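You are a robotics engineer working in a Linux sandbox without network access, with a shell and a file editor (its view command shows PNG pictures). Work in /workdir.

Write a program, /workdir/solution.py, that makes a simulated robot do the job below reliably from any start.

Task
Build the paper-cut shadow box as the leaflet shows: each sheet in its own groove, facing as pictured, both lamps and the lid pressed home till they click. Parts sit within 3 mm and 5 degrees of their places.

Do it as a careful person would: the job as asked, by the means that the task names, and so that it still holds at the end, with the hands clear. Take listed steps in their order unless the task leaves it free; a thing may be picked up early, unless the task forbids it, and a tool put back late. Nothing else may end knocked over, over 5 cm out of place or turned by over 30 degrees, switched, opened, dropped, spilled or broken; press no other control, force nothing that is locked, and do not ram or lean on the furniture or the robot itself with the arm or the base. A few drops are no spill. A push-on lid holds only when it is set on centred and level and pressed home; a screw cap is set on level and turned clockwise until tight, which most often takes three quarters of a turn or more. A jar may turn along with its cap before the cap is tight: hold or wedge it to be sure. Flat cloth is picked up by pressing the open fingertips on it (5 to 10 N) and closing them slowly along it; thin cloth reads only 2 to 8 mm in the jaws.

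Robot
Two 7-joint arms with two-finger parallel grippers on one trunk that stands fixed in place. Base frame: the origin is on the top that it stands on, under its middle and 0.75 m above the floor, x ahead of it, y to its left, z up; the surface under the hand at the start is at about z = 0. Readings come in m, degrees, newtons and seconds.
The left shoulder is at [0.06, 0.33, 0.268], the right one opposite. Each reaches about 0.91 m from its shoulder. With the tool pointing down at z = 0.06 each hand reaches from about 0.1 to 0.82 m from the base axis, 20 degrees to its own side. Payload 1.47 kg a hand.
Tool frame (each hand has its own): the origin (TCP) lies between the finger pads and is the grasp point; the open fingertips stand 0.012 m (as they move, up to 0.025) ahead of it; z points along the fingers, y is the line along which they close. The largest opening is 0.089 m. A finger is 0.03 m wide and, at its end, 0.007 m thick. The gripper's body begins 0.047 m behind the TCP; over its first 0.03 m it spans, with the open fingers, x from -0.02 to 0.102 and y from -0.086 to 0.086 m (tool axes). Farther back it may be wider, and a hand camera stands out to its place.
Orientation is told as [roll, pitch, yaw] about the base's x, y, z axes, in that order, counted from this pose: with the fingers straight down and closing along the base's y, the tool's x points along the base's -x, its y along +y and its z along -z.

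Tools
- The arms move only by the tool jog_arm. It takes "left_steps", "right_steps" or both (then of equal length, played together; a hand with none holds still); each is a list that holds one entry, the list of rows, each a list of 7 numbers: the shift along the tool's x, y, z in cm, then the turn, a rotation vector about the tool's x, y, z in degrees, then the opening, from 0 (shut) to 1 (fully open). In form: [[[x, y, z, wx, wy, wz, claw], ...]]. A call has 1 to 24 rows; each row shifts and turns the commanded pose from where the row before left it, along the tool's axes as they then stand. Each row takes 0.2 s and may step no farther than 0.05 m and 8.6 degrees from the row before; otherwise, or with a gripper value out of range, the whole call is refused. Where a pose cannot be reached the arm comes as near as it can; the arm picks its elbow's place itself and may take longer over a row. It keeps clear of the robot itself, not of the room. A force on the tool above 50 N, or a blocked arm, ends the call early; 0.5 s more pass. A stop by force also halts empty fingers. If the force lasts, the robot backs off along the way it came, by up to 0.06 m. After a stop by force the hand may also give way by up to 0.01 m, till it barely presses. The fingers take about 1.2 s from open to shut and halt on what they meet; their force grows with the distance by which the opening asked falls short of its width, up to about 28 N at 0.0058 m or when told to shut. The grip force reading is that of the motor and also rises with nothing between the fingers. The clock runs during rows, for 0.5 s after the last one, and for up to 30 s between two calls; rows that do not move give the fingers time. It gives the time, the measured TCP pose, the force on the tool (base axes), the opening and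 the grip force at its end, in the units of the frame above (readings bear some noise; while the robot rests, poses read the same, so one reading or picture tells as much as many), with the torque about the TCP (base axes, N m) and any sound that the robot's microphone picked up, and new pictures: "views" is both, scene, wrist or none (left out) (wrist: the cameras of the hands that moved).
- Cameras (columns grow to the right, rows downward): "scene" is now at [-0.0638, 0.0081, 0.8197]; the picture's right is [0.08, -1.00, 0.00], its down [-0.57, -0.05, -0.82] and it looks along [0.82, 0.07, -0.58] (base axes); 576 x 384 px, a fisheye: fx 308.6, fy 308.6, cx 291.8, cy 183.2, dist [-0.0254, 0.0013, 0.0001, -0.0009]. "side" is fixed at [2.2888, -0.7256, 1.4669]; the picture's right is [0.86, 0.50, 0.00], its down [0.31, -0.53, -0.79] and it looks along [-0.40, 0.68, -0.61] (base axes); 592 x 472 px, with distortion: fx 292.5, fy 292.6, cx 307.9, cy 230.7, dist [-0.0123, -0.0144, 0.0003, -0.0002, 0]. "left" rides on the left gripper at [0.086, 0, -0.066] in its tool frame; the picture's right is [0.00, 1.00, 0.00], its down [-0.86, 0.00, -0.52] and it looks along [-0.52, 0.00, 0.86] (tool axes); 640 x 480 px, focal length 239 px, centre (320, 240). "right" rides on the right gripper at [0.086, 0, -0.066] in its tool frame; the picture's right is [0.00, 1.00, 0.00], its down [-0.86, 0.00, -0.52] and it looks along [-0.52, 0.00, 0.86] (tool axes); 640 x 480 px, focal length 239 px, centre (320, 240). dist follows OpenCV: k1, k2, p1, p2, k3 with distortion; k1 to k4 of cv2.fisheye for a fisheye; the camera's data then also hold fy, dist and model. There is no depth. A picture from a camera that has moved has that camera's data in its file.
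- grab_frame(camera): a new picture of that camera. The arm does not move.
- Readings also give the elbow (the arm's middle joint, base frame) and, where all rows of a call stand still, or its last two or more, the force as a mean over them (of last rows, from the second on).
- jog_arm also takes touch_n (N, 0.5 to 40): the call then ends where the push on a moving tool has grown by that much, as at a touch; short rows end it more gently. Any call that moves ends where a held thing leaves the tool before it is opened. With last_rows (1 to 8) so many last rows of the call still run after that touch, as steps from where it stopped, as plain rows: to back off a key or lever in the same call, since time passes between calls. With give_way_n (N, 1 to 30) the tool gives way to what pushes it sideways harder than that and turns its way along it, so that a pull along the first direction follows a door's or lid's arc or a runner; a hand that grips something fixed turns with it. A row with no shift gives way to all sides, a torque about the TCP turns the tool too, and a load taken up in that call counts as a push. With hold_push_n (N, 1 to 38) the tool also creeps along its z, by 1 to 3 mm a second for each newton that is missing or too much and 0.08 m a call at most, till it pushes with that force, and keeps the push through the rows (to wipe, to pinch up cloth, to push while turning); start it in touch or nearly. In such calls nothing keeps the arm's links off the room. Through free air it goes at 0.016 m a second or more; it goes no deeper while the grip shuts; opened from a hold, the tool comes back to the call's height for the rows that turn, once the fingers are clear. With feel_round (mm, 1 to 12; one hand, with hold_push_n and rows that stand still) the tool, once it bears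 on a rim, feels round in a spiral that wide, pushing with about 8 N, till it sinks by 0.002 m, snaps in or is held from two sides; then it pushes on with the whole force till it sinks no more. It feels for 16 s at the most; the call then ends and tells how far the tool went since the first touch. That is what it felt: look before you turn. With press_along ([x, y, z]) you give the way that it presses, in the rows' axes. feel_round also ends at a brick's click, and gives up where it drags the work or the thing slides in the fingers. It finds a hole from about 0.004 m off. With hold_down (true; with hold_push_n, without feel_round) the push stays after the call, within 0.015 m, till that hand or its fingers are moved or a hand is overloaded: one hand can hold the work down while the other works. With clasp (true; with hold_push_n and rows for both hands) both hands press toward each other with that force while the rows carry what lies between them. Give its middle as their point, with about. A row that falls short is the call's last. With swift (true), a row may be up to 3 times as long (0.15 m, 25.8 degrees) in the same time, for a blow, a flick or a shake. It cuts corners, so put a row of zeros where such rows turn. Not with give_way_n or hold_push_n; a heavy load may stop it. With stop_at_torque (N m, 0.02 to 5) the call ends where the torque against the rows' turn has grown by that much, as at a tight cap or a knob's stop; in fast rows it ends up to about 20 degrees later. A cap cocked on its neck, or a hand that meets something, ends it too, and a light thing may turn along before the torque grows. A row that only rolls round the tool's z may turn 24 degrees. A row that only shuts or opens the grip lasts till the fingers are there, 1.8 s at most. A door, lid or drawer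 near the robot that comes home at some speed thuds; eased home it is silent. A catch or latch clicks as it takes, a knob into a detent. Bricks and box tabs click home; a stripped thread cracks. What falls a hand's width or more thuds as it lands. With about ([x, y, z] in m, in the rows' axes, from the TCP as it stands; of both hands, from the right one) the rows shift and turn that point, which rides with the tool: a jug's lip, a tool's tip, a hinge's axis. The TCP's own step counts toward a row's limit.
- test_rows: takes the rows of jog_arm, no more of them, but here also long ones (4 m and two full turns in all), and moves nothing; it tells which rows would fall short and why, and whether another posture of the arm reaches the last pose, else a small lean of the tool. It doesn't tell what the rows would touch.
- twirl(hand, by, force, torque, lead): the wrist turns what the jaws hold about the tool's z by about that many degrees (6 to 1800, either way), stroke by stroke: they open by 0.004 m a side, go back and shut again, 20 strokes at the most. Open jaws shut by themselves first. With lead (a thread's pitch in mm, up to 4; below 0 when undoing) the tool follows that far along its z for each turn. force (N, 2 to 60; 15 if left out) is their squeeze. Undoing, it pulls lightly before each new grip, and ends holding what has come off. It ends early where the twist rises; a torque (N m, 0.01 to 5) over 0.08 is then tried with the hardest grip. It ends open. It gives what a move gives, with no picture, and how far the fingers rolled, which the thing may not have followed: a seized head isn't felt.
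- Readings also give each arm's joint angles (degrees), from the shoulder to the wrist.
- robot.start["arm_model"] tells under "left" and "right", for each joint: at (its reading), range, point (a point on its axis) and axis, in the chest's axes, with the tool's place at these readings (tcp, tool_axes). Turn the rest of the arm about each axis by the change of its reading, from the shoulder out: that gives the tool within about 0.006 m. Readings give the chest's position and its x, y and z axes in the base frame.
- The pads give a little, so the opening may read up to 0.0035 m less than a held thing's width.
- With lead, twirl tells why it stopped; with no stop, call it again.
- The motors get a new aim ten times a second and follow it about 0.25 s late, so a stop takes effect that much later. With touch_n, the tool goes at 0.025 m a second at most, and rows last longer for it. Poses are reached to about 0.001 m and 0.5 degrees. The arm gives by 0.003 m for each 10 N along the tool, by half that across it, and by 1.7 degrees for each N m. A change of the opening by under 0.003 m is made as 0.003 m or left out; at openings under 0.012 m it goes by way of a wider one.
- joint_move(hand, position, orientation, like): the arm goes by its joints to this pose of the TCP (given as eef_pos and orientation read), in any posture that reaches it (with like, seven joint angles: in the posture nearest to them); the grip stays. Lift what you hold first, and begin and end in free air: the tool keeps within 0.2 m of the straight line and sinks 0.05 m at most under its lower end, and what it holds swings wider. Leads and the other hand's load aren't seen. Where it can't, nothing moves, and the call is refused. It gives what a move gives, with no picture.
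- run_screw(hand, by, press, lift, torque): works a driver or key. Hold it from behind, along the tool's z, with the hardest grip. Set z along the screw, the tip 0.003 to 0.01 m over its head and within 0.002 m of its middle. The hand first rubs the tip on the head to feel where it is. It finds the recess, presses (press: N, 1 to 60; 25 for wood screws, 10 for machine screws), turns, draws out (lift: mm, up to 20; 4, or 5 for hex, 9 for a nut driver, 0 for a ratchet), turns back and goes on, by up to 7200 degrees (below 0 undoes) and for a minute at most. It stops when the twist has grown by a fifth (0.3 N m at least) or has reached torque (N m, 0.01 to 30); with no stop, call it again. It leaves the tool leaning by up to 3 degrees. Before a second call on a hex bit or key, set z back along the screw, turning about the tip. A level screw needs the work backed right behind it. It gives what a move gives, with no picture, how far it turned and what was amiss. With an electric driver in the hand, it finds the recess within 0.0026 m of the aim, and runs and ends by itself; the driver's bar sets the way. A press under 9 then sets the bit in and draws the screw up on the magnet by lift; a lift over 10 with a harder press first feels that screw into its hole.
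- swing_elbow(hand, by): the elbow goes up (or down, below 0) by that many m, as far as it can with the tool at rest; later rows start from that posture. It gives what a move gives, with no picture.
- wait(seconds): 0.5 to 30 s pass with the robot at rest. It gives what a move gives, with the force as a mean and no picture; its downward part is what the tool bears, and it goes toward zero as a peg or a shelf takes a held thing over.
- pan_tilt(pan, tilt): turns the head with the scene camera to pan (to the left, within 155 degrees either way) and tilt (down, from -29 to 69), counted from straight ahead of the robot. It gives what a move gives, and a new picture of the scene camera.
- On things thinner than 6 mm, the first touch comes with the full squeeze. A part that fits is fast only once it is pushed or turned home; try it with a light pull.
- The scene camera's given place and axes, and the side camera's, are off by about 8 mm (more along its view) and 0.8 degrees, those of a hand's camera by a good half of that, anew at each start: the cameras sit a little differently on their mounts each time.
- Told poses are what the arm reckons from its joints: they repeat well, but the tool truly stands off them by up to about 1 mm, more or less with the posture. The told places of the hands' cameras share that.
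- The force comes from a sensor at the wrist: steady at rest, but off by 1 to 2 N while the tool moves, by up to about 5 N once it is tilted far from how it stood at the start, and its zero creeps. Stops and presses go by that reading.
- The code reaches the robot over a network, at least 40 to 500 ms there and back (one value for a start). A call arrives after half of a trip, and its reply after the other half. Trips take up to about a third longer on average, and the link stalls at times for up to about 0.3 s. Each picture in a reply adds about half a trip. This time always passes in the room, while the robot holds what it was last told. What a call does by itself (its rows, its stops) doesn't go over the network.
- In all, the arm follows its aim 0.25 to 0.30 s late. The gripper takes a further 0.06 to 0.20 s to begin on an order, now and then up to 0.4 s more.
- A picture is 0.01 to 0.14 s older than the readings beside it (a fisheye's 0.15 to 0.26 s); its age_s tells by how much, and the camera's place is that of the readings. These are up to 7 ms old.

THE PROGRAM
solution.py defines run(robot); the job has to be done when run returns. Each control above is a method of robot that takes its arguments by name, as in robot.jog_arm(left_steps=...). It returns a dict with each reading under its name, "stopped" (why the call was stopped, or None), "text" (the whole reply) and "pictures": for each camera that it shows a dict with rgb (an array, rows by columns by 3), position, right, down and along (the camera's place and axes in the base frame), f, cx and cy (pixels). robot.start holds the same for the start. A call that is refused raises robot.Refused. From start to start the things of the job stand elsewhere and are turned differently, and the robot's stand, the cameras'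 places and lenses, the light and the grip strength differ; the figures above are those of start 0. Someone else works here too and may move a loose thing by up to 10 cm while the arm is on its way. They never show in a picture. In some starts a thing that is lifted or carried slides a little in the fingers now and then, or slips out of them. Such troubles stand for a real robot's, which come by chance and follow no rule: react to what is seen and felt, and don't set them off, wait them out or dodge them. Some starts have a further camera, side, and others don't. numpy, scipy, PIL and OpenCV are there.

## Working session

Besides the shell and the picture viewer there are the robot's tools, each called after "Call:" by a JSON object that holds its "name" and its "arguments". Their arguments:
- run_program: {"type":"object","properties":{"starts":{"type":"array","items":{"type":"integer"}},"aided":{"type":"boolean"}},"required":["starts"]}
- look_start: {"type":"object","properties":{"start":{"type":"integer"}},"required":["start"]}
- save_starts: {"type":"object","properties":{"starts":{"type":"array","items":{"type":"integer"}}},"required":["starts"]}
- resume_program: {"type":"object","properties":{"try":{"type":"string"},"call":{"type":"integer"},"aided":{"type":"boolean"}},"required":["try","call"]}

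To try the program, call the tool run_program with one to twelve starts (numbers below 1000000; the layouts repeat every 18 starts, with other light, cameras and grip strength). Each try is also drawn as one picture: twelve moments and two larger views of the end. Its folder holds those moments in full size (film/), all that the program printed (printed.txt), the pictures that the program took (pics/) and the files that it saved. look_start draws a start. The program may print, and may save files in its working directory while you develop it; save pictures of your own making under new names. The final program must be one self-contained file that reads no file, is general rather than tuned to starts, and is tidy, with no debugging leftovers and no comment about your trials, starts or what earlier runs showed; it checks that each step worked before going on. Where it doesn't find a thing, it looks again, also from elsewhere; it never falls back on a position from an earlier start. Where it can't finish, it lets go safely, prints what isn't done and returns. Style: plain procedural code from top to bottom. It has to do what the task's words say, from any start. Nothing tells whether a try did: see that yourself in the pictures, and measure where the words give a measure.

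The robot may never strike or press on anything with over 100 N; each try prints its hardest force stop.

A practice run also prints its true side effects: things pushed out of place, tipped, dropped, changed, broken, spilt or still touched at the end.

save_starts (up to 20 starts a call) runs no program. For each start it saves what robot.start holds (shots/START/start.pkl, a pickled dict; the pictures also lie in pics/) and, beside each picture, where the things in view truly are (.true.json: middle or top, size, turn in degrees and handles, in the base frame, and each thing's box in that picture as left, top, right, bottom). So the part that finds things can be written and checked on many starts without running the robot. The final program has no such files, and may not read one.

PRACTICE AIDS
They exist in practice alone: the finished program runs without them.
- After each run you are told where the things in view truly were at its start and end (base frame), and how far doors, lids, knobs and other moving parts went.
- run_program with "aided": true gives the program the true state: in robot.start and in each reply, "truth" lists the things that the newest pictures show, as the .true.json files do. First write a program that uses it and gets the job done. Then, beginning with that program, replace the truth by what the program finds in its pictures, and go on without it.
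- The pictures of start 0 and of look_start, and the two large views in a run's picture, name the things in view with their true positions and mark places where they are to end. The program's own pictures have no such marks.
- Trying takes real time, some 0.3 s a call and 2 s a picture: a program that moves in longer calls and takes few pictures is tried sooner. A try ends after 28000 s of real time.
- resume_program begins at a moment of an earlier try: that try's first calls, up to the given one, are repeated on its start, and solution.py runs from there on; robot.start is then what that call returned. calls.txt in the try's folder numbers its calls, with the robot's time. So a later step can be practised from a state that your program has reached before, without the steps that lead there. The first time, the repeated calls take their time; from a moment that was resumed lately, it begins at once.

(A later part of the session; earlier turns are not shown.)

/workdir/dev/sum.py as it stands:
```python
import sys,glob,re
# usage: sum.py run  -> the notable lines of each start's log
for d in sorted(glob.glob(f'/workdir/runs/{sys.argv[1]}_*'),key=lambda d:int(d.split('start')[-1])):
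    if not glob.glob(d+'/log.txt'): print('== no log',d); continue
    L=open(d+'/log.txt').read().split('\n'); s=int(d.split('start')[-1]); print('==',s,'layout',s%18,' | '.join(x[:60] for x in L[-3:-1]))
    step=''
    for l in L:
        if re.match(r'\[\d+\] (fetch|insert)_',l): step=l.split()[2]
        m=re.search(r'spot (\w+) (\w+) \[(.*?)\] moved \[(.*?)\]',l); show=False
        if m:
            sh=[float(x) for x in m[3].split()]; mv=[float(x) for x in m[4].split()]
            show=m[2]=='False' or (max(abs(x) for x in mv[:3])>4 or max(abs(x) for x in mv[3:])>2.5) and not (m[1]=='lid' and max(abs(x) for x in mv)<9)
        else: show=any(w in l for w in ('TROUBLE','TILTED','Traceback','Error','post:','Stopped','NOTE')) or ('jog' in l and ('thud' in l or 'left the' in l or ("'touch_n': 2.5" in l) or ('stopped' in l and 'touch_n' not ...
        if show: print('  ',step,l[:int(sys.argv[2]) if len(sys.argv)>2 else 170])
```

Call:
{"name": "run_program", "arguments": {"starts": [1,2,5,11,14,15,16,17], "aided": true}}

```text
start 1: the program ran to its end; ended at 561 s after 306 calls; force stops 0; side effects: none; picture: runs/033_start1/film.png
truly, at the start (base frame, m): grooved frame middle [0.51, 0.051, 0.074], turned 93.0 degrees; gold-edged pane middle [0.559, -0.187, 0.067], turned 93.0 degrees; black fir cutout middle [0.469, -0.192, 0.067], turned 93.0 degrees; blue boat cutout middle [0.649, -0.182, 0.067], turned 93.0 degrees; green hill cutout middle [0.424, -0.195, 0.067], turned 93.0 degrees; purple mountain cutout middle [0.604, -0.184, 0.067], turned 93.0 degrees; orange sunset cutout middle [0.514, -0.19, 0.067], turned 93.0 degrees; white diffuser middle [0.379, -0.197, 0.067], turned 93.0 degrees; battery lamp middle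 [0.379, 0.233, 0.061], turned 93.0 degrees; battery lamp middle [0.374, 0.323, 0.061], turned 93.0 degrees; oak lid middle [0.555, 0.278, 0.031], turned -90.0 degrees; leaflet middle [0.187, 0.016, 0.133], turned 94.0 degrees; shadow box board middle [0.5, 0.05, 0.021], turned 93.0 degrees
truly, at the end (base frame, m): grooved frame middle [0.511, 0.05, 0.074], turned 94.0 degrees; gold-edged pane middle [0.569, 0.054, 0.079], turned 94.0 degrees; black fir cutout middle [0.556, 0.054, 0.079], turned 94.0 degrees; blue boat cutout middle [0.543, 0.053, 0.079], turned 94.0 degrees; green hill cutout middle [0.53, 0.053, 0.079], turned 94.0 degrees; purple mountain cutout middle [0.518, 0.051, 0.079], turned 94.0 degrees; orange sunset cutout middle [0.504, 0.05, 0.079], turned 94.0 degrees; white diffuser middle [0.491, 0.048, 0.079], turned 94.0 degrees; battery lamp middle [0.47, 0.012, 0.073], turned 102.0 degrees; battery lamp middle [0.465, 0.083, 0.073], turned 99.0 degrees; oak lid middle [0.511, 0.051, 0.148], turned -86.0 degrees
The shadow box is built.

start 2: the program ran to its end; ended at 658 s after 304 calls; force stops 0; side effects: none; picture: runs/033_start2/film.png
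truly, at the start (base frame, m): grooved frame middle [0.61, 0.001, 0.074], turned 93.0 degrees; gold-edged pane middle [0.659, -0.237, 0.067], turned 93.0 degrees; black fir cutout middle [0.569, -0.242, 0.067], turned 93.0 degrees; blue boat cutout middle [0.749, -0.232, 0.067], turned 93.0 degrees; green hill cutout middle [0.524, -0.245, 0.067], turned 93.0 degrees; purple mountain cutout middle [0.704, -0.234, 0.067], turned 93.0 degrees; orange sunset cutout middle [0.614, -0.239, 0.067], turned 93.0 degrees; white diffuser middle [0.479, -0.247, 0.067], turned 93.0 degrees; battery lamp middle [0.479, 0.184, 0.061], turned 93.0 degrees; battery lamp middle [0.474, 0.273, 0.061], turned 93.0 degrees; oak lid middle [0.686, 0.222, 0.031], turned 100.0 degrees; tied bouquet middle [0.137, -0.672, 0.221], turned 90.0 degrees; leaflet middle [0.264, 0.016, 0.133], turned 92.0 degrees; glass jar middle [0.153, -0.665, 0.079], turned 90.0 degrees
truly, at the end (base frame, m): grooved frame middle [0.61, 0.001, 0.074], turned 93.0 degrees; gold-edged pane middle [0.668, 0.003, 0.079], turned 93.0 degrees; black fir cutout middle [0.655, 0.003, 0.079], turned 93.0 degrees; blue boat cutout middle [0.642, 0.003, 0.079], turned 93.0 degrees; green hill cutout middle [0.629, 0.001, 0.079], turned 93.0 degrees; purple mountain cutout middle [0.616, 0.001, 0.079], turned 93.0 degrees; orange sunset cutout middle [0.603, 0.001, 0.079], turned 93.0 degrees; white diffuser middle [0.59, -0.001, 0.079], turned 93.0 degrees; battery lamp middle [0.564, 0.034, 0.073], turned 93.0 degrees; oak lid middle [0.61, 0.001, 0.148], turned 93.0 degrees; tied bouquet middle [0.137, -0.672, 0.221], turned 90.0 degrees
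The shadow box is built.

start 5: the program ran to its end; ended at 678 s after 364 calls; force stops 0; side effects: none; picture: runs/033_start5/film.png
truly, at the start (base frame, m): grooved frame middle [0.691, -0.095, 0.074], turned 102.0 degrees; gold-edged pane middle [0.709, -0.337, 0.067], turned 93.0 degrees; black fir cutout middle [0.619, -0.342, 0.067], turned 93.0 degrees; blue boat cutout middle [0.799, -0.332, 0.067], turned 93.0 degrees; green hill cutout middle [0.574, -0.345, 0.067], turned 93.0 degrees; purple mountain cutout middle [0.754, -0.334, 0.067], turned 93.0 degrees; orange sunset cutout middle [0.664, -0.339, 0.067], turned 93.0 degrees; white diffuser middle [0.529, -0.347, 0.067], turned 93.0 degrees; battery lamp middle [0.56, 0.146, 0.023], turned 138.0 degrees; battery lamp middle [0.521, 0.19, 0.063], turned 91.0 degrees; oak lid middle [0.706, 0.155, 0.031], turned 163.0 degrees; tied bouquet middle [0.187, -0.772, 0.221], turned 90.0 degrees; leaflet middle [0.353, 0.0, 0.039], turned -172.0 degrees; glass jar middle [0.203, -0.765, 0.079], turned 90.0 degrees
truly, at the end (base frame, m): grooved frame middle [0.652, -0.025, 0.074], turned 93.0 degrees; gold-edged pane middle [0.71, -0.022, 0.079], turned 93.0 degrees; black fir cutout middle [0.697, -0.024, 0.079], turned 93.0 degrees; blue boat cutout middle [0.685, -0.024, 0.079], turned 93.0 degrees; green hill cutout middle [0.671, -0.025, 0.079], turned 93.0 degrees; purple mountain cutout middle [0.659, -0.025, 0.079], turned 93.0 degrees; orange sunset cutout middle [0.645, -0.026, 0.079], turned 93.0 degrees; white diffuser middle [0.633, -0.027, 0.079], turned 93.0 degrees; battery lamp middle [0.61, -0.064, 0.073], turned 87.0 degrees; oak lid middle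 [0.652, -0.025, 0.147], turned 93.0 degrees; shadow box board middle [0.649, -0.1, 0.021], turned 93.0 degrees; leaflet middle [0.348, 0.001, 0.034], turned -171.0 degrees
The shadow box is built.

start 11: the program ran to its end; ended at 761 s after 389 calls; force stops 0; side effects: none; picture: runs/033_start11/film.png
truly, at the start (base frame, m): grooved frame middle [0.56, -0.049, 0.074], turned 93.0 degrees; gold-edged pane middle [0.609, -0.287, 0.067], turned 93.0 degrees; black fir cutout middle [0.519, -0.292, 0.067], turned 93.0 degrees; blue boat cutout middle [0.699, -0.282, 0.067], turned 93.0 degrees; green hill cutout middle [0.474, -0.295, 0.067], turned 93.0 degrees; purple mountain cutout middle [0.654, -0.284, 0.067], turned 93.0 degrees; orange sunset cutout middle [0.564, -0.289, 0.067], turned 93.0 degrees; white diffuser middle [0.429, -0.297, 0.067], turned 93.0 degrees; battery lamp middle [0.429, 0.134, 0.061], turned 93.0 degrees; battery lamp middle [0.424, 0.223, 0.061], turned 93.0 degrees; oak lid middle [0.648, 0.222, 0.031], turned -76.0 degrees; leaflet middle [0.211, 0.021, 0.133], turned 98.0 degrees; shadow box board middle [0.55, -0.05, 0.021], turned 93.0 degrees
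truly, at the end (base frame, m): grooved frame middle [0.562, -0.049, 0.074], turned 94.0 degrees; gold-edged pane middle [0.62, -0.045, 0.079], turned 94.0 degrees; black fir cutout middle [0.607, -0.046, 0.079], turned 94.0 degrees; blue boat cutout middle [0.593, -0.046, 0.079], turned 94.0 degrees; green hill cutout middle [0.581, -0.048, 0.079], turned 94.0 degrees; purple mountain cutout middle [0.568, -0.05, 0.079], turned 94.0 degrees; orange sunset cutout middle [0.555, -0.05, 0.079], turned 94.0 degrees; white diffuser middle [0.542, -0.051, 0.079], turned 94.0 degrees; battery lamp middle [0.515, -0.016, 0.073], turned 93.0 degrees; oak lid middle [0.562, -0.049, 0.148], turned 94.0 degrees; shadow box board middle [0.55, -0.05, 0.021], turned 93.0 degrees
The shadow box is built.

start 14: the program ran to its end; ended at 554 s after 307 calls; force stops 0; side effects: none; picture: runs/033_start14/film.png
truly, at the start (base frame, m): grooved frame middle [0.51, -0.049, 0.074], turned 93.0 degrees; gold-edged pane middle [0.559, -0.287, 0.067], turned 93.0 degrees; black fir cutout middle [0.469, -0.292, 0.067], turned 93.0 degrees; blue boat cutout middle [0.649, -0.282, 0.067], turned 93.0 degrees; green hill cutout middle [0.424, -0.295, 0.067], turned 93.0 degrees; purple mountain cutout middle [0.604, -0.284, 0.067], turned 93.0 degrees; orange sunset cutout middle [0.514, -0.29, 0.067], turned 93.0 degrees; white diffuser middle [0.379, -0.297, 0.067], turned 93.0 degrees; battery lamp middle [0.379, 0.133, 0.061], turned 93.0 degrees; battery lamp middle [0.374, 0.223, 0.061], turned 93.0 degrees; oak lid middle [0.579, 0.191, 0.031], turned -47.0 degrees; leaflet middle [0.186, 0.041, 0.133], turned 97.0 degrees; shadow box board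 middle [0.5, -0.05, 0.021], turned 93.0 degrees
truly, at the end (base frame, m): grooved frame middle [0.509, -0.05, 0.074], turned 93.0 degrees; gold-edged pane middle [0.568, -0.047, 0.079], turned 93.0 degrees; black fir cutout middle [0.555, -0.047, 0.079], turned 93.0 degrees; blue boat cutout middle [0.541, -0.049, 0.079], turned 93.0 degrees; green hill cutout middle [0.528, -0.049, 0.079], turned 93.0 degrees; purple mountain cutout middle [0.516, -0.05, 0.079], turned 93.0 degrees; orange sunset cutout middle [0.503, -0.05, 0.079], turned 93.0 degrees; white diffuser middle [0.49, -0.051, 0.079], turned 93.0 degrees; battery lamp middle [0.467, -0.088, 0.073], turned 93.0 degrees; battery lamp middle [0.464, -0.016, 0.073], turned 92.0 degrees; oak lid middle [0.509, -0.049, 0.148], turned -87.0 degrees; shadow box board middle [0.5, -0.05, 0.021], turned 93.0 degrees
The shadow box is built.

start 15: the program ran to its end; ended at 678 s after 319 calls; force stops 0; side effects: none; picture: runs/033_start15/film.png
truly, at the start (base frame, m): grooved frame middle [0.51, 0.001, 0.074], turned 93.0 degrees; gold-edged pane middle [0.559, -0.237, 0.067], turned 93.0 degrees; black fir cutout middle [0.469, -0.242, 0.067], turned 93.0 degrees; blue boat cutout middle [0.649, -0.232, 0.067], turned 93.0 degrees; green hill cutout middle [0.424, -0.245, 0.067], turned 93.0 degrees; purple mountain cutout middle [0.604, -0.234, 0.067], turned 93.0 degrees; orange sunset cutout middle [0.514, -0.239, 0.067], turned 93.0 degrees; white diffuser middle [0.379, -0.247, 0.067], turned 93.0 degrees; battery lamp middle [0.379, 0.184, 0.061], turned 93.0 degrees; battery lamp middle [0.374, 0.273, 0.061], turned 93.0 degrees; oak lid middle [0.513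, 0.254, 0.031], turned 103.0 degrees; leaflet middle [0.193, -0.025, 0.133], turned 91.0 degrees; shadow box board middle [0.5, 0.0, 0.021], turned 93.0 degrees
truly, at the end (base frame, m): grooved frame middle [0.51, 0.0, 0.074], turned 93.0 degrees; gold-edged pane middle [0.568, 0.002, 0.079], turned 93.0 degrees; black fir cutout middle [0.555, 0.002, 0.079], turned 93.0 degrees; blue boat cutout middle [0.542, 0.002, 0.079], turned 93.0 degrees; green hill cutout middle [0.529, 0.0, 0.079], turned 93.0 degrees; purple mountain cutout middle [0.516, 0.0, 0.079], turned 93.0 degrees; orange sunset cutout middle [0.503, -0.001, 0.079], turned 93.0 degrees; white diffuser middle [0.49, 0.0, 0.079], turned 93.0 degrees; battery lamp middle [0.468, -0.038, 0.073], turned 93.0 degrees; battery lamp middle [0.464, 0.034, 0.073], turned 93.0 degrees; oak lid middle [0.51, 0.0, 0.148], turned 93.0 degrees
The shadow box is built.

start 16: the program ran to its end; ended at 874 s after 423 calls; force stops 0; side effects: none; picture: runs/033_start16/film.png
truly, at the start (base frame, m): grooved frame middle [0.61, 0.001, 0.074], turned 93.0 degrees; gold-edged pane middle [0.659, -0.237, 0.067], turned 93.0 degrees; black fir cutout middle [0.569, -0.242, 0.067], turned 93.0 degrees; blue boat cutout middle [0.749, -0.232, 0.067], turned 93.0 degrees; green hill cutout middle [0.524, -0.245, 0.067], turned 93.0 degrees; purple mountain cutout middle [0.704, -0.234, 0.067], turned 93.0 degrees; orange sunset cutout middle [0.614, -0.24, 0.067], turned 93.0 degrees; white diffuser middle [0.479, -0.247, 0.067], turned 93.0 degrees; battery lamp middle [0.479, 0.183, 0.061], turned 93.0 degrees; battery lamp middle [0.474, 0.273, 0.061], turned 93.0 degrees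; oak lid middle [0.663, 0.234, 0.031], turned -132.0 degrees; tied bouquet middle [0.137, -0.672, 0.221], turned 90.0 degrees; leaflet middle [0.275, 0.065, 0.133], turned 93.0 degrees; glass jar middle [0.153, -0.665, 0.079], turned 90.0 degrees; shadow box board middle [0.6, 0.0, 0.021], turned 93.0 degrees
truly, at the end (base frame, m): grooved frame middle [0.611, 0.0, 0.074], turned 93.0 degrees; gold-edged pane middle [0.668, 0.004, 0.079], turned 93.0 degrees; black fir cutout middle [0.656, 0.004, 0.079], turned 94.0 degrees; blue boat cutout middle [0.643, 0.003, 0.079], turned 93.0 degrees; green hill cutout middle [0.63, 0.001, 0.079], turned 93.0 degrees; purple mountain cutout middle [0.617, 0.002, 0.079], turned 93.0 degrees; orange sunset cutout middle [0.604, -0.001, 0.079], turned 93.0 degrees; white diffuser middle [0.591, -0.001, 0.079], turned 93.0 degrees; battery lamp middle [0.569, -0.038, 0.073], turned 93.0 degrees; battery lamp middle [0.565, 0.034, 0.073], turned 93.0 degrees; oak lid middle [0.661, 0.121, 0.09], turned 161.0 degrees; leaflet middle [0.275, 0.065, 0.133], turned 93.0 degrees; tied bouquet middle [0.137, -0.672, 0.221], turned 90.0 degrees
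Not done: lid

start 17: the program ran to its end; ended at 606 s after 304 calls; force stops 0; side effects: none; picture: runs/033_start17/film.png
truly, at the start (base frame, m): grooved frame middle [0.66, 0.001, 0.074], turned 93.0 degrees; gold-edged pane middle [0.709, -0.237, 0.067], turned 93.0 degrees; black fir cutout middle [0.619, -0.242, 0.067], turned 93.0 degrees; blue boat cutout middle [0.799, -0.232, 0.067], turned 93.0 degrees; green hill cutout middle [0.574, -0.245, 0.067], turned 93.0 degrees; purple mountain cutout middle [0.754, -0.234, 0.067], turned 93.0 degrees; orange sunset cutout middle [0.664, -0.24, 0.067], turned 93.0 degrees; white diffuser middle [0.529, -0.247, 0.067], turned 93.0 degrees; battery lamp middle [0.529, 0.183, 0.061], turned 93.0 degrees; battery lamp middle [0.524, 0.273, 0.061], turned 93.0 degrees; oak lid middle [0.687, 0.238, 0.031], turned 127.0 degrees; leaflet middle [0.32, 0.084, 0.133], turned 100.0 degrees; shadow box board middle [0.65, 0.0, 0.021], turned 93.0 degrees
truly, at the end (base frame, m): grooved frame middle [0.658, 0.0, 0.074], turned 93.0 degrees; gold-edged pane middle [0.716, 0.004, 0.079], turned 93.0 degrees; black fir cutout middle [0.703, 0.003, 0.079], turned 93.0 degrees; blue boat cutout middle [0.69, 0.002, 0.079], turned 93.0 degrees; green hill cutout middle [0.677, 0.0, 0.079], turned 93.0 degrees; purple mountain cutout middle [0.664, 0.0, 0.079], turned 93.0 degrees; orange sunset cutout middle [0.651, -0.001, 0.079], turned 93.0 degrees; white diffuser middle [0.638, -0.002, 0.079], turned 93.0 degrees; battery lamp middle [0.616, -0.039, 0.073], turned 93.0 degrees; battery lamp middle [0.612, 0.033, 0.073], turned 93.0 degrees; oak lid middle [0.658, 0.0, 0.148],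 turned 93.0 degrees; leaflet middle [0.32, 0.084, 0.133], turned 100.0 degrees; tied bouquet middle [0.187, -0.672, 0.221], turned 90.0 degrees
The shadow box is built.
```

```bash
cd /workdir && ls runs | tail -20 && python dev/sum.py 033 200 | head -120
```

```text
031_start16
031_start17
031_start8
031_start9
032_start0
032_start1
032_start11
032_start14
032_start15
032_start16
032_start3
032_start7
033_start1
033_start11
033_start14
033_start15
033_start16
033_start17
033_start2
033_start5
== 1 layout 1 The shadow box is built. | rss 322 cpu 24 el [456, 439] t 560
   first [94] NOTE belief moved frame [ 18. -44.   0.   0.   0.  11.]
   first [102]   v16 spot frame True [82. 83. 81.] moved [-10.2  47.5  -0.    0.1   0.  -10.7] 0.5s
   orange [228] NOTE belief moved frame [-28. -73.   0.   0.   0.  14.]
   orange [234]   v27 spot frame True [86. 84. 87.] moved [ 45.1  64.1  -0.3   0.   -0.1 -14.5] 0.6s
   orange [244]   v28 spot orange True [84. 43. 84.] moved [ 0.4 -8.5 -3.9 -4.6 -0.1  0.1] 0.0s
   green [302] NOTE belief moved frame [-48.   9.   0.   0.   0. -15.]
   green [306]   v37 spot frame True [86. 86. 85.] moved [48.1  3.6 -0.   0.2  0.1 14.7] 0.5s
   gold [404] NOTE belief moved frame [ 61. -44.   0.   0.   0.   5.]
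   gold [408]   v50 spot frame True [88. 89. 87.] moved [-57.9  48.4  -0.2   0.1   0.1  -4.6] 0.5s
   lid [460] NOTE dropped lid [ 36. 142. 154.   0.   0.  -3.]
   lid [462]   TROUBLE in insert_lid : the lid is not where it was
   lid [489]   NOTE found lid in frame axes [ 28.5 140.   64.1 -44.3   2.3  -5.3] v59 None
   lid [489]   NOTE plan slants 29 15 goal [ 68. 465.   1.   0.  -0.  -4.]
== 2 layout 2 The shadow box is built. | rss 322 cpu 24 el [374, 405] t 658
   first [122] NOTE belief moved frame [-10. -76.   0.   0.   0.   4.]
   first [129]   swing left NOTE held [ 18.  -7.   1. 108.   0.  79.  22.] -> [41. 40.  1. 46. -1. 86. 49.] [ 0.  1.  0.  0.  0. -0.] []
   first [133]   v17 spot frame True [85. 91. 77.] moved [14.6 74.9 -0.5  0.   0.  -3.5] 0.5s
   black [433] NOTE belief moved frame [-23.  62.   0.   0.   0. -12.]
   black [438]   v47 spot frame True [84. 80. 87.] moved [ 35.2 -56.3  -0.3   0.    0.   11.9] 0.4s
   lid [537] NOTE dropped lid [ 44. 110. 153.   0.  -0.   4.]
   lid [539]   TROUBLE in insert_lid : the lid is not where it was
   lid [571]   NOTE found lid in frame axes [ 43.5  99.4  80.7 -62.9   2.7  -4.4] v60 None
   lid [571]   NOTE plan slants 39 30 goal [ 99. 456.   1.   0.  -0.   7.]
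   lid [598]   swing left NOTE held [ 32.  34. -30.  53.  16.  97.  68.] -> [ 22.  35.   0.  54. -30.  93.  91.] [ 0.  1.  0. -0.  0.  0.] []
== 5 layout 5 The shadow box is built. | rss 368 cpu 45 el [351, 399] t 678
    [91]   NOTE found second lamp in frame axes [-116.   234.8   10.8  -27.8   86.2   28.1] v18 None
   first [91] NOTE bring_near -56 [653.5 -24.4  12.   -0.    0.2   3.3]
   first [143]   v21 spot first False [20.] moved [-0. -0.  0.  0.  0.  0.] 0.1s
   first [143]   TROUBLE in fetch_lamp : the first lamp is not where it was
   first [168]   NOTE found first lamp in frame axes [-116.2  203.8    5.5  -20.1   11.2   69.3] v25 None
   first [197]   swing left NOTE held [ 22.  -2.  -8. 102.  -0.  80.  19.] -> [36. 40. -0. 46.  0. 86. 39.] [-1.  0.  0.  0. -0.  0.] []
   first [254]   NOTE found second lamp in frame axes [-118.5  141.    10.9  -35.1   84.    35.6] v32 None
   second [254]   NOTE plan slants 44 45 goal [ -51.  517.    1.    0.   -0. -135.]
   second [290]   swing left NOTE held [  17.   20.   -7.   71.    2.   89. -130.] -> [16. 16. -2. 76.  0. 87. 60.] [ 0. -0.  1.  4. 43.  2.] []
   lid [596] NOTE dropped lid [ 23.  61. 153.  -1.  -1.  24.]
   lid [598]   TROUBLE in insert_lid : the lid is not where it was
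   lid [624]   NOTE found lid in frame axes [ 23.9  64.7 120.3  -2.4   3.9  24.9] v75 None
== 11 layout 11 The shadow box is built. | rss 322 cpu 35 el [392, 503] t 761
   white [205] NOTE belief moved frame [ 45. -19.   0.   0.   0.  -8.]
   white [209]   v24 spot frame True [90. 88. 90.] moved [-46.6  13.5  -2.8  -0.   -0.    7.7] 0.4s
   white [209]   v24 spot white True [53. 47. 49.] moved [ 0.2 -0.7  4.1  0.2  0.1 -0.1] 0.0s
   purple [280] NOTE belief moved frame [-23. -51.   0.   0.   0.  12.]
   purple [285]   v33 spot frame True [82. 86. 79.] moved [ 33.5  44.5  -0.4   0.1   0.  -12.2] 0.7s
   green [327] NOTE belief moved frame [-75.  -6.   0.   0.   0.   3.]
   green [333]   v39 spot frame True [89. 90. 88.] moved [75.5  1.9 -0.2  0.1 -0.  -3.1] 0.6s
   blue [374] NOTE belief moved frame [-70.   0.   0.   0.   0.  15.]
   blue [379]   v44 spot frame True [88. 88. 88.] moved [ 67.2 -18.    0.2   0.2   0.  -14.9] 0.5s
   black [417] NOTE belief moved frame [ 61. -23.   0.   0.   0.  -9.]
   black [422]   v49 spot frame True [86. 83. 88.] moved [-63.4  13.5  -0.2   0.   -0.1   9. ] 0.5s
   lid [513] NOTE dropped lid [ 26.  70. 156.   0.  -0.   2.]
   lid [515]   TROUBLE in insert_lid : the lid is not where it was
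   lid [544]   NOTE found lid in frame axes [ 19.7 138.7  66.9 -44.7   1.9  -5. ] v65 None
   lid [544]   NOTE plan slants 30 15 goal [113. 506.   5.   0.  -0.  10.]
   lid [650]   TROUBLE in insert_lid : it did not click
   lid [679]   NOTE found lid in frame axes [ -2.3   1.3 112.1  -0.7  -0.2  -0.4] v75 None
   lid [709]   swing left NOTE held [ 54.  38. -33.  52.  20.  95. 136.] -> [ 37.  34.  -2.  54.   3.  91. -36.] [ 0. -0.  0. -0. -0.  0.] []
   lid [715]   v79 spot frame False [49.  0. 49.] moved [-0.  0. -0. -0. -0. -0.] 0.5s
   lid [715]   TROUBLE in insert_lid : the frame is not where it was
   lid [730]   NOTE found frame in frame axes [ 0.  0. -0. -0.  0.  0.] v81 None
== 14 layout 14 The shadow box is built. | rss 322 cpu 22 el [388, 472] t 554
   first [93] NOTE belief moved frame [74. 11.  0.  0.  0.  6.]
   first [100]   swing left NOTE held [ 30. -20.   1. 120.   0.  80.  34.] -> [40. 38.  0. 46. -0. 95. 50.] [-1.  0.  1.  0.  0.  0.] []
   first [103]   v16 spot frame True [85. 86. 84.] moved [-74.3  -2.6   0.8   0.1  -0.1  -6.3] 0.5s
   black [357] NOTE belief moved frame [ 38. -27.   0.   0.   0.   9.]
   black [362]   v45 spot frame True [87. 82. 90.] moved [-33.8  33.3  -0.3   0.    0.3  -8.9] 0.5s
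   lid [444] NOTE dropped lid [ 33.  97. 154.  -0.   0.  17.]
   lid [446]   TROUBLE in insert_lid : the lid is not where it was
   lid [474]   NOTE found lid in frame axes [  5.4 112.4  76.3 -56.3   1.7  -3.5] v58 None
   lid [474]   NOTE plan slants 28 30 goal [ 93. 475.   1.  -0.  -0.  40.]
== 15 layout 15 The shadow box is built. | rss 322 cpu 23 el [378, 461] t 678
   second [162] NOTE belief moved frame [-70.  50.   0.   0.   0.   1.]
   second [170]   v20 spot frame True [91. 93. 90.] moved [ 68.9 -52.    0.5  -0.   -0.   -1. ] 0.5s
   white [240] NOTE belief moved frame [55. 24.  0.  0.  0.  4.]
   white [246]   v25 spot frame True [91. 88. 94.] moved [-56.7 -20.2  -0.3   0.    0.   -4.1] 0.6s
   black [439] NOTE belief moved frame [-75.  -8.   0.   0.   0.   8.]
   black [444]   v48 spot frame True [89. 87. 90.] moved [74.9 -2.6 -0.2  0.1  0.1 -8.3] 0.5s
   lid [550] NOTE dropped lid [  5.  78. 154.   0.  -0.   3.]
   lid [552]   TROUBLE in insert_lid : the lid is not where it was
   lid [584]   NOTE found lid in frame axes [ 26.5 113.8  75.2 -54.9   2.3  -4.5] v63 None
   lid [584]   NOTE plan slants 27 30 goal [ 28. 492.   1.   0.  -0.   9.]
   lid [651]   TROUBLE in insert_lid : it stands on a rim
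== 16 layout 16 Not done: lid | rss 322 cpu 105 el [423, 392] t 874
   blue [313] NOTE belief moved frame [-75.  21.   0.   0.   0.   4.]
   blue [317]   v44 spot frame True [89. 89. 90.] moved [ 73.5 -25.4  -0.2   0.1   0.   -3.7] 0.5s
   blue [317]   v44 spot blue True [84. 47. 85.] moved [-0.   2.1 -4.7 -0.2  0.  -0.1] 0.0s
   lid [427] NOTE dropped lid [ 33. 115. 153.   0.  -0.  67.]
   lid [429]   TROUBLE in insert_lid : the lid is not where it was
   lid [515]   TROUBLE in find_again : the lid is not where it was
   lid [515]   NOTE not found None
   lid [602]   TROUBLE in find_again : the lid is not where it was
   lid [602]   NOTE not found None
   lid [688]   TROUBLE in find_again : the lid is not where it was
   lid [688]   NOTE not found None
   lid [771]   TROUBLE in find_again : the lid is not where it was
   lid [771]   NOTE not found None
   lid [860]   TROUBLE in find_again : the lid is not where it was
   lid [860]   NOTE not found None
   lid Stopped: the lid would not go in.
== 17 layout 17 The shadow box is built. | rss 322 cpu 21 el [406, 441] t 606
   lid [487] NOTE dropped lid [ 19. 114. 154.   0.  -0.  17.]
   lid [489]   TROUBLE in insert_lid : the lid is not where it was
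   lid [520]   NOTE found lid in frame axes [ -2.4 104.2  76.9 -58.   -0.3   0.6] v63 None
   lid [520]   NOTE plan slants 34 30 goal [ 49. 473.  -1.  -0.  -0.  34.]
   lid [546]   swing left NOTE held [ 34.  34. -32.  54.  17.  96.  74.] -> [ 21.  40.  -1.  44. -28.  98. 117.] [ 1.  0. -1.  0. -0.  0.] []
```

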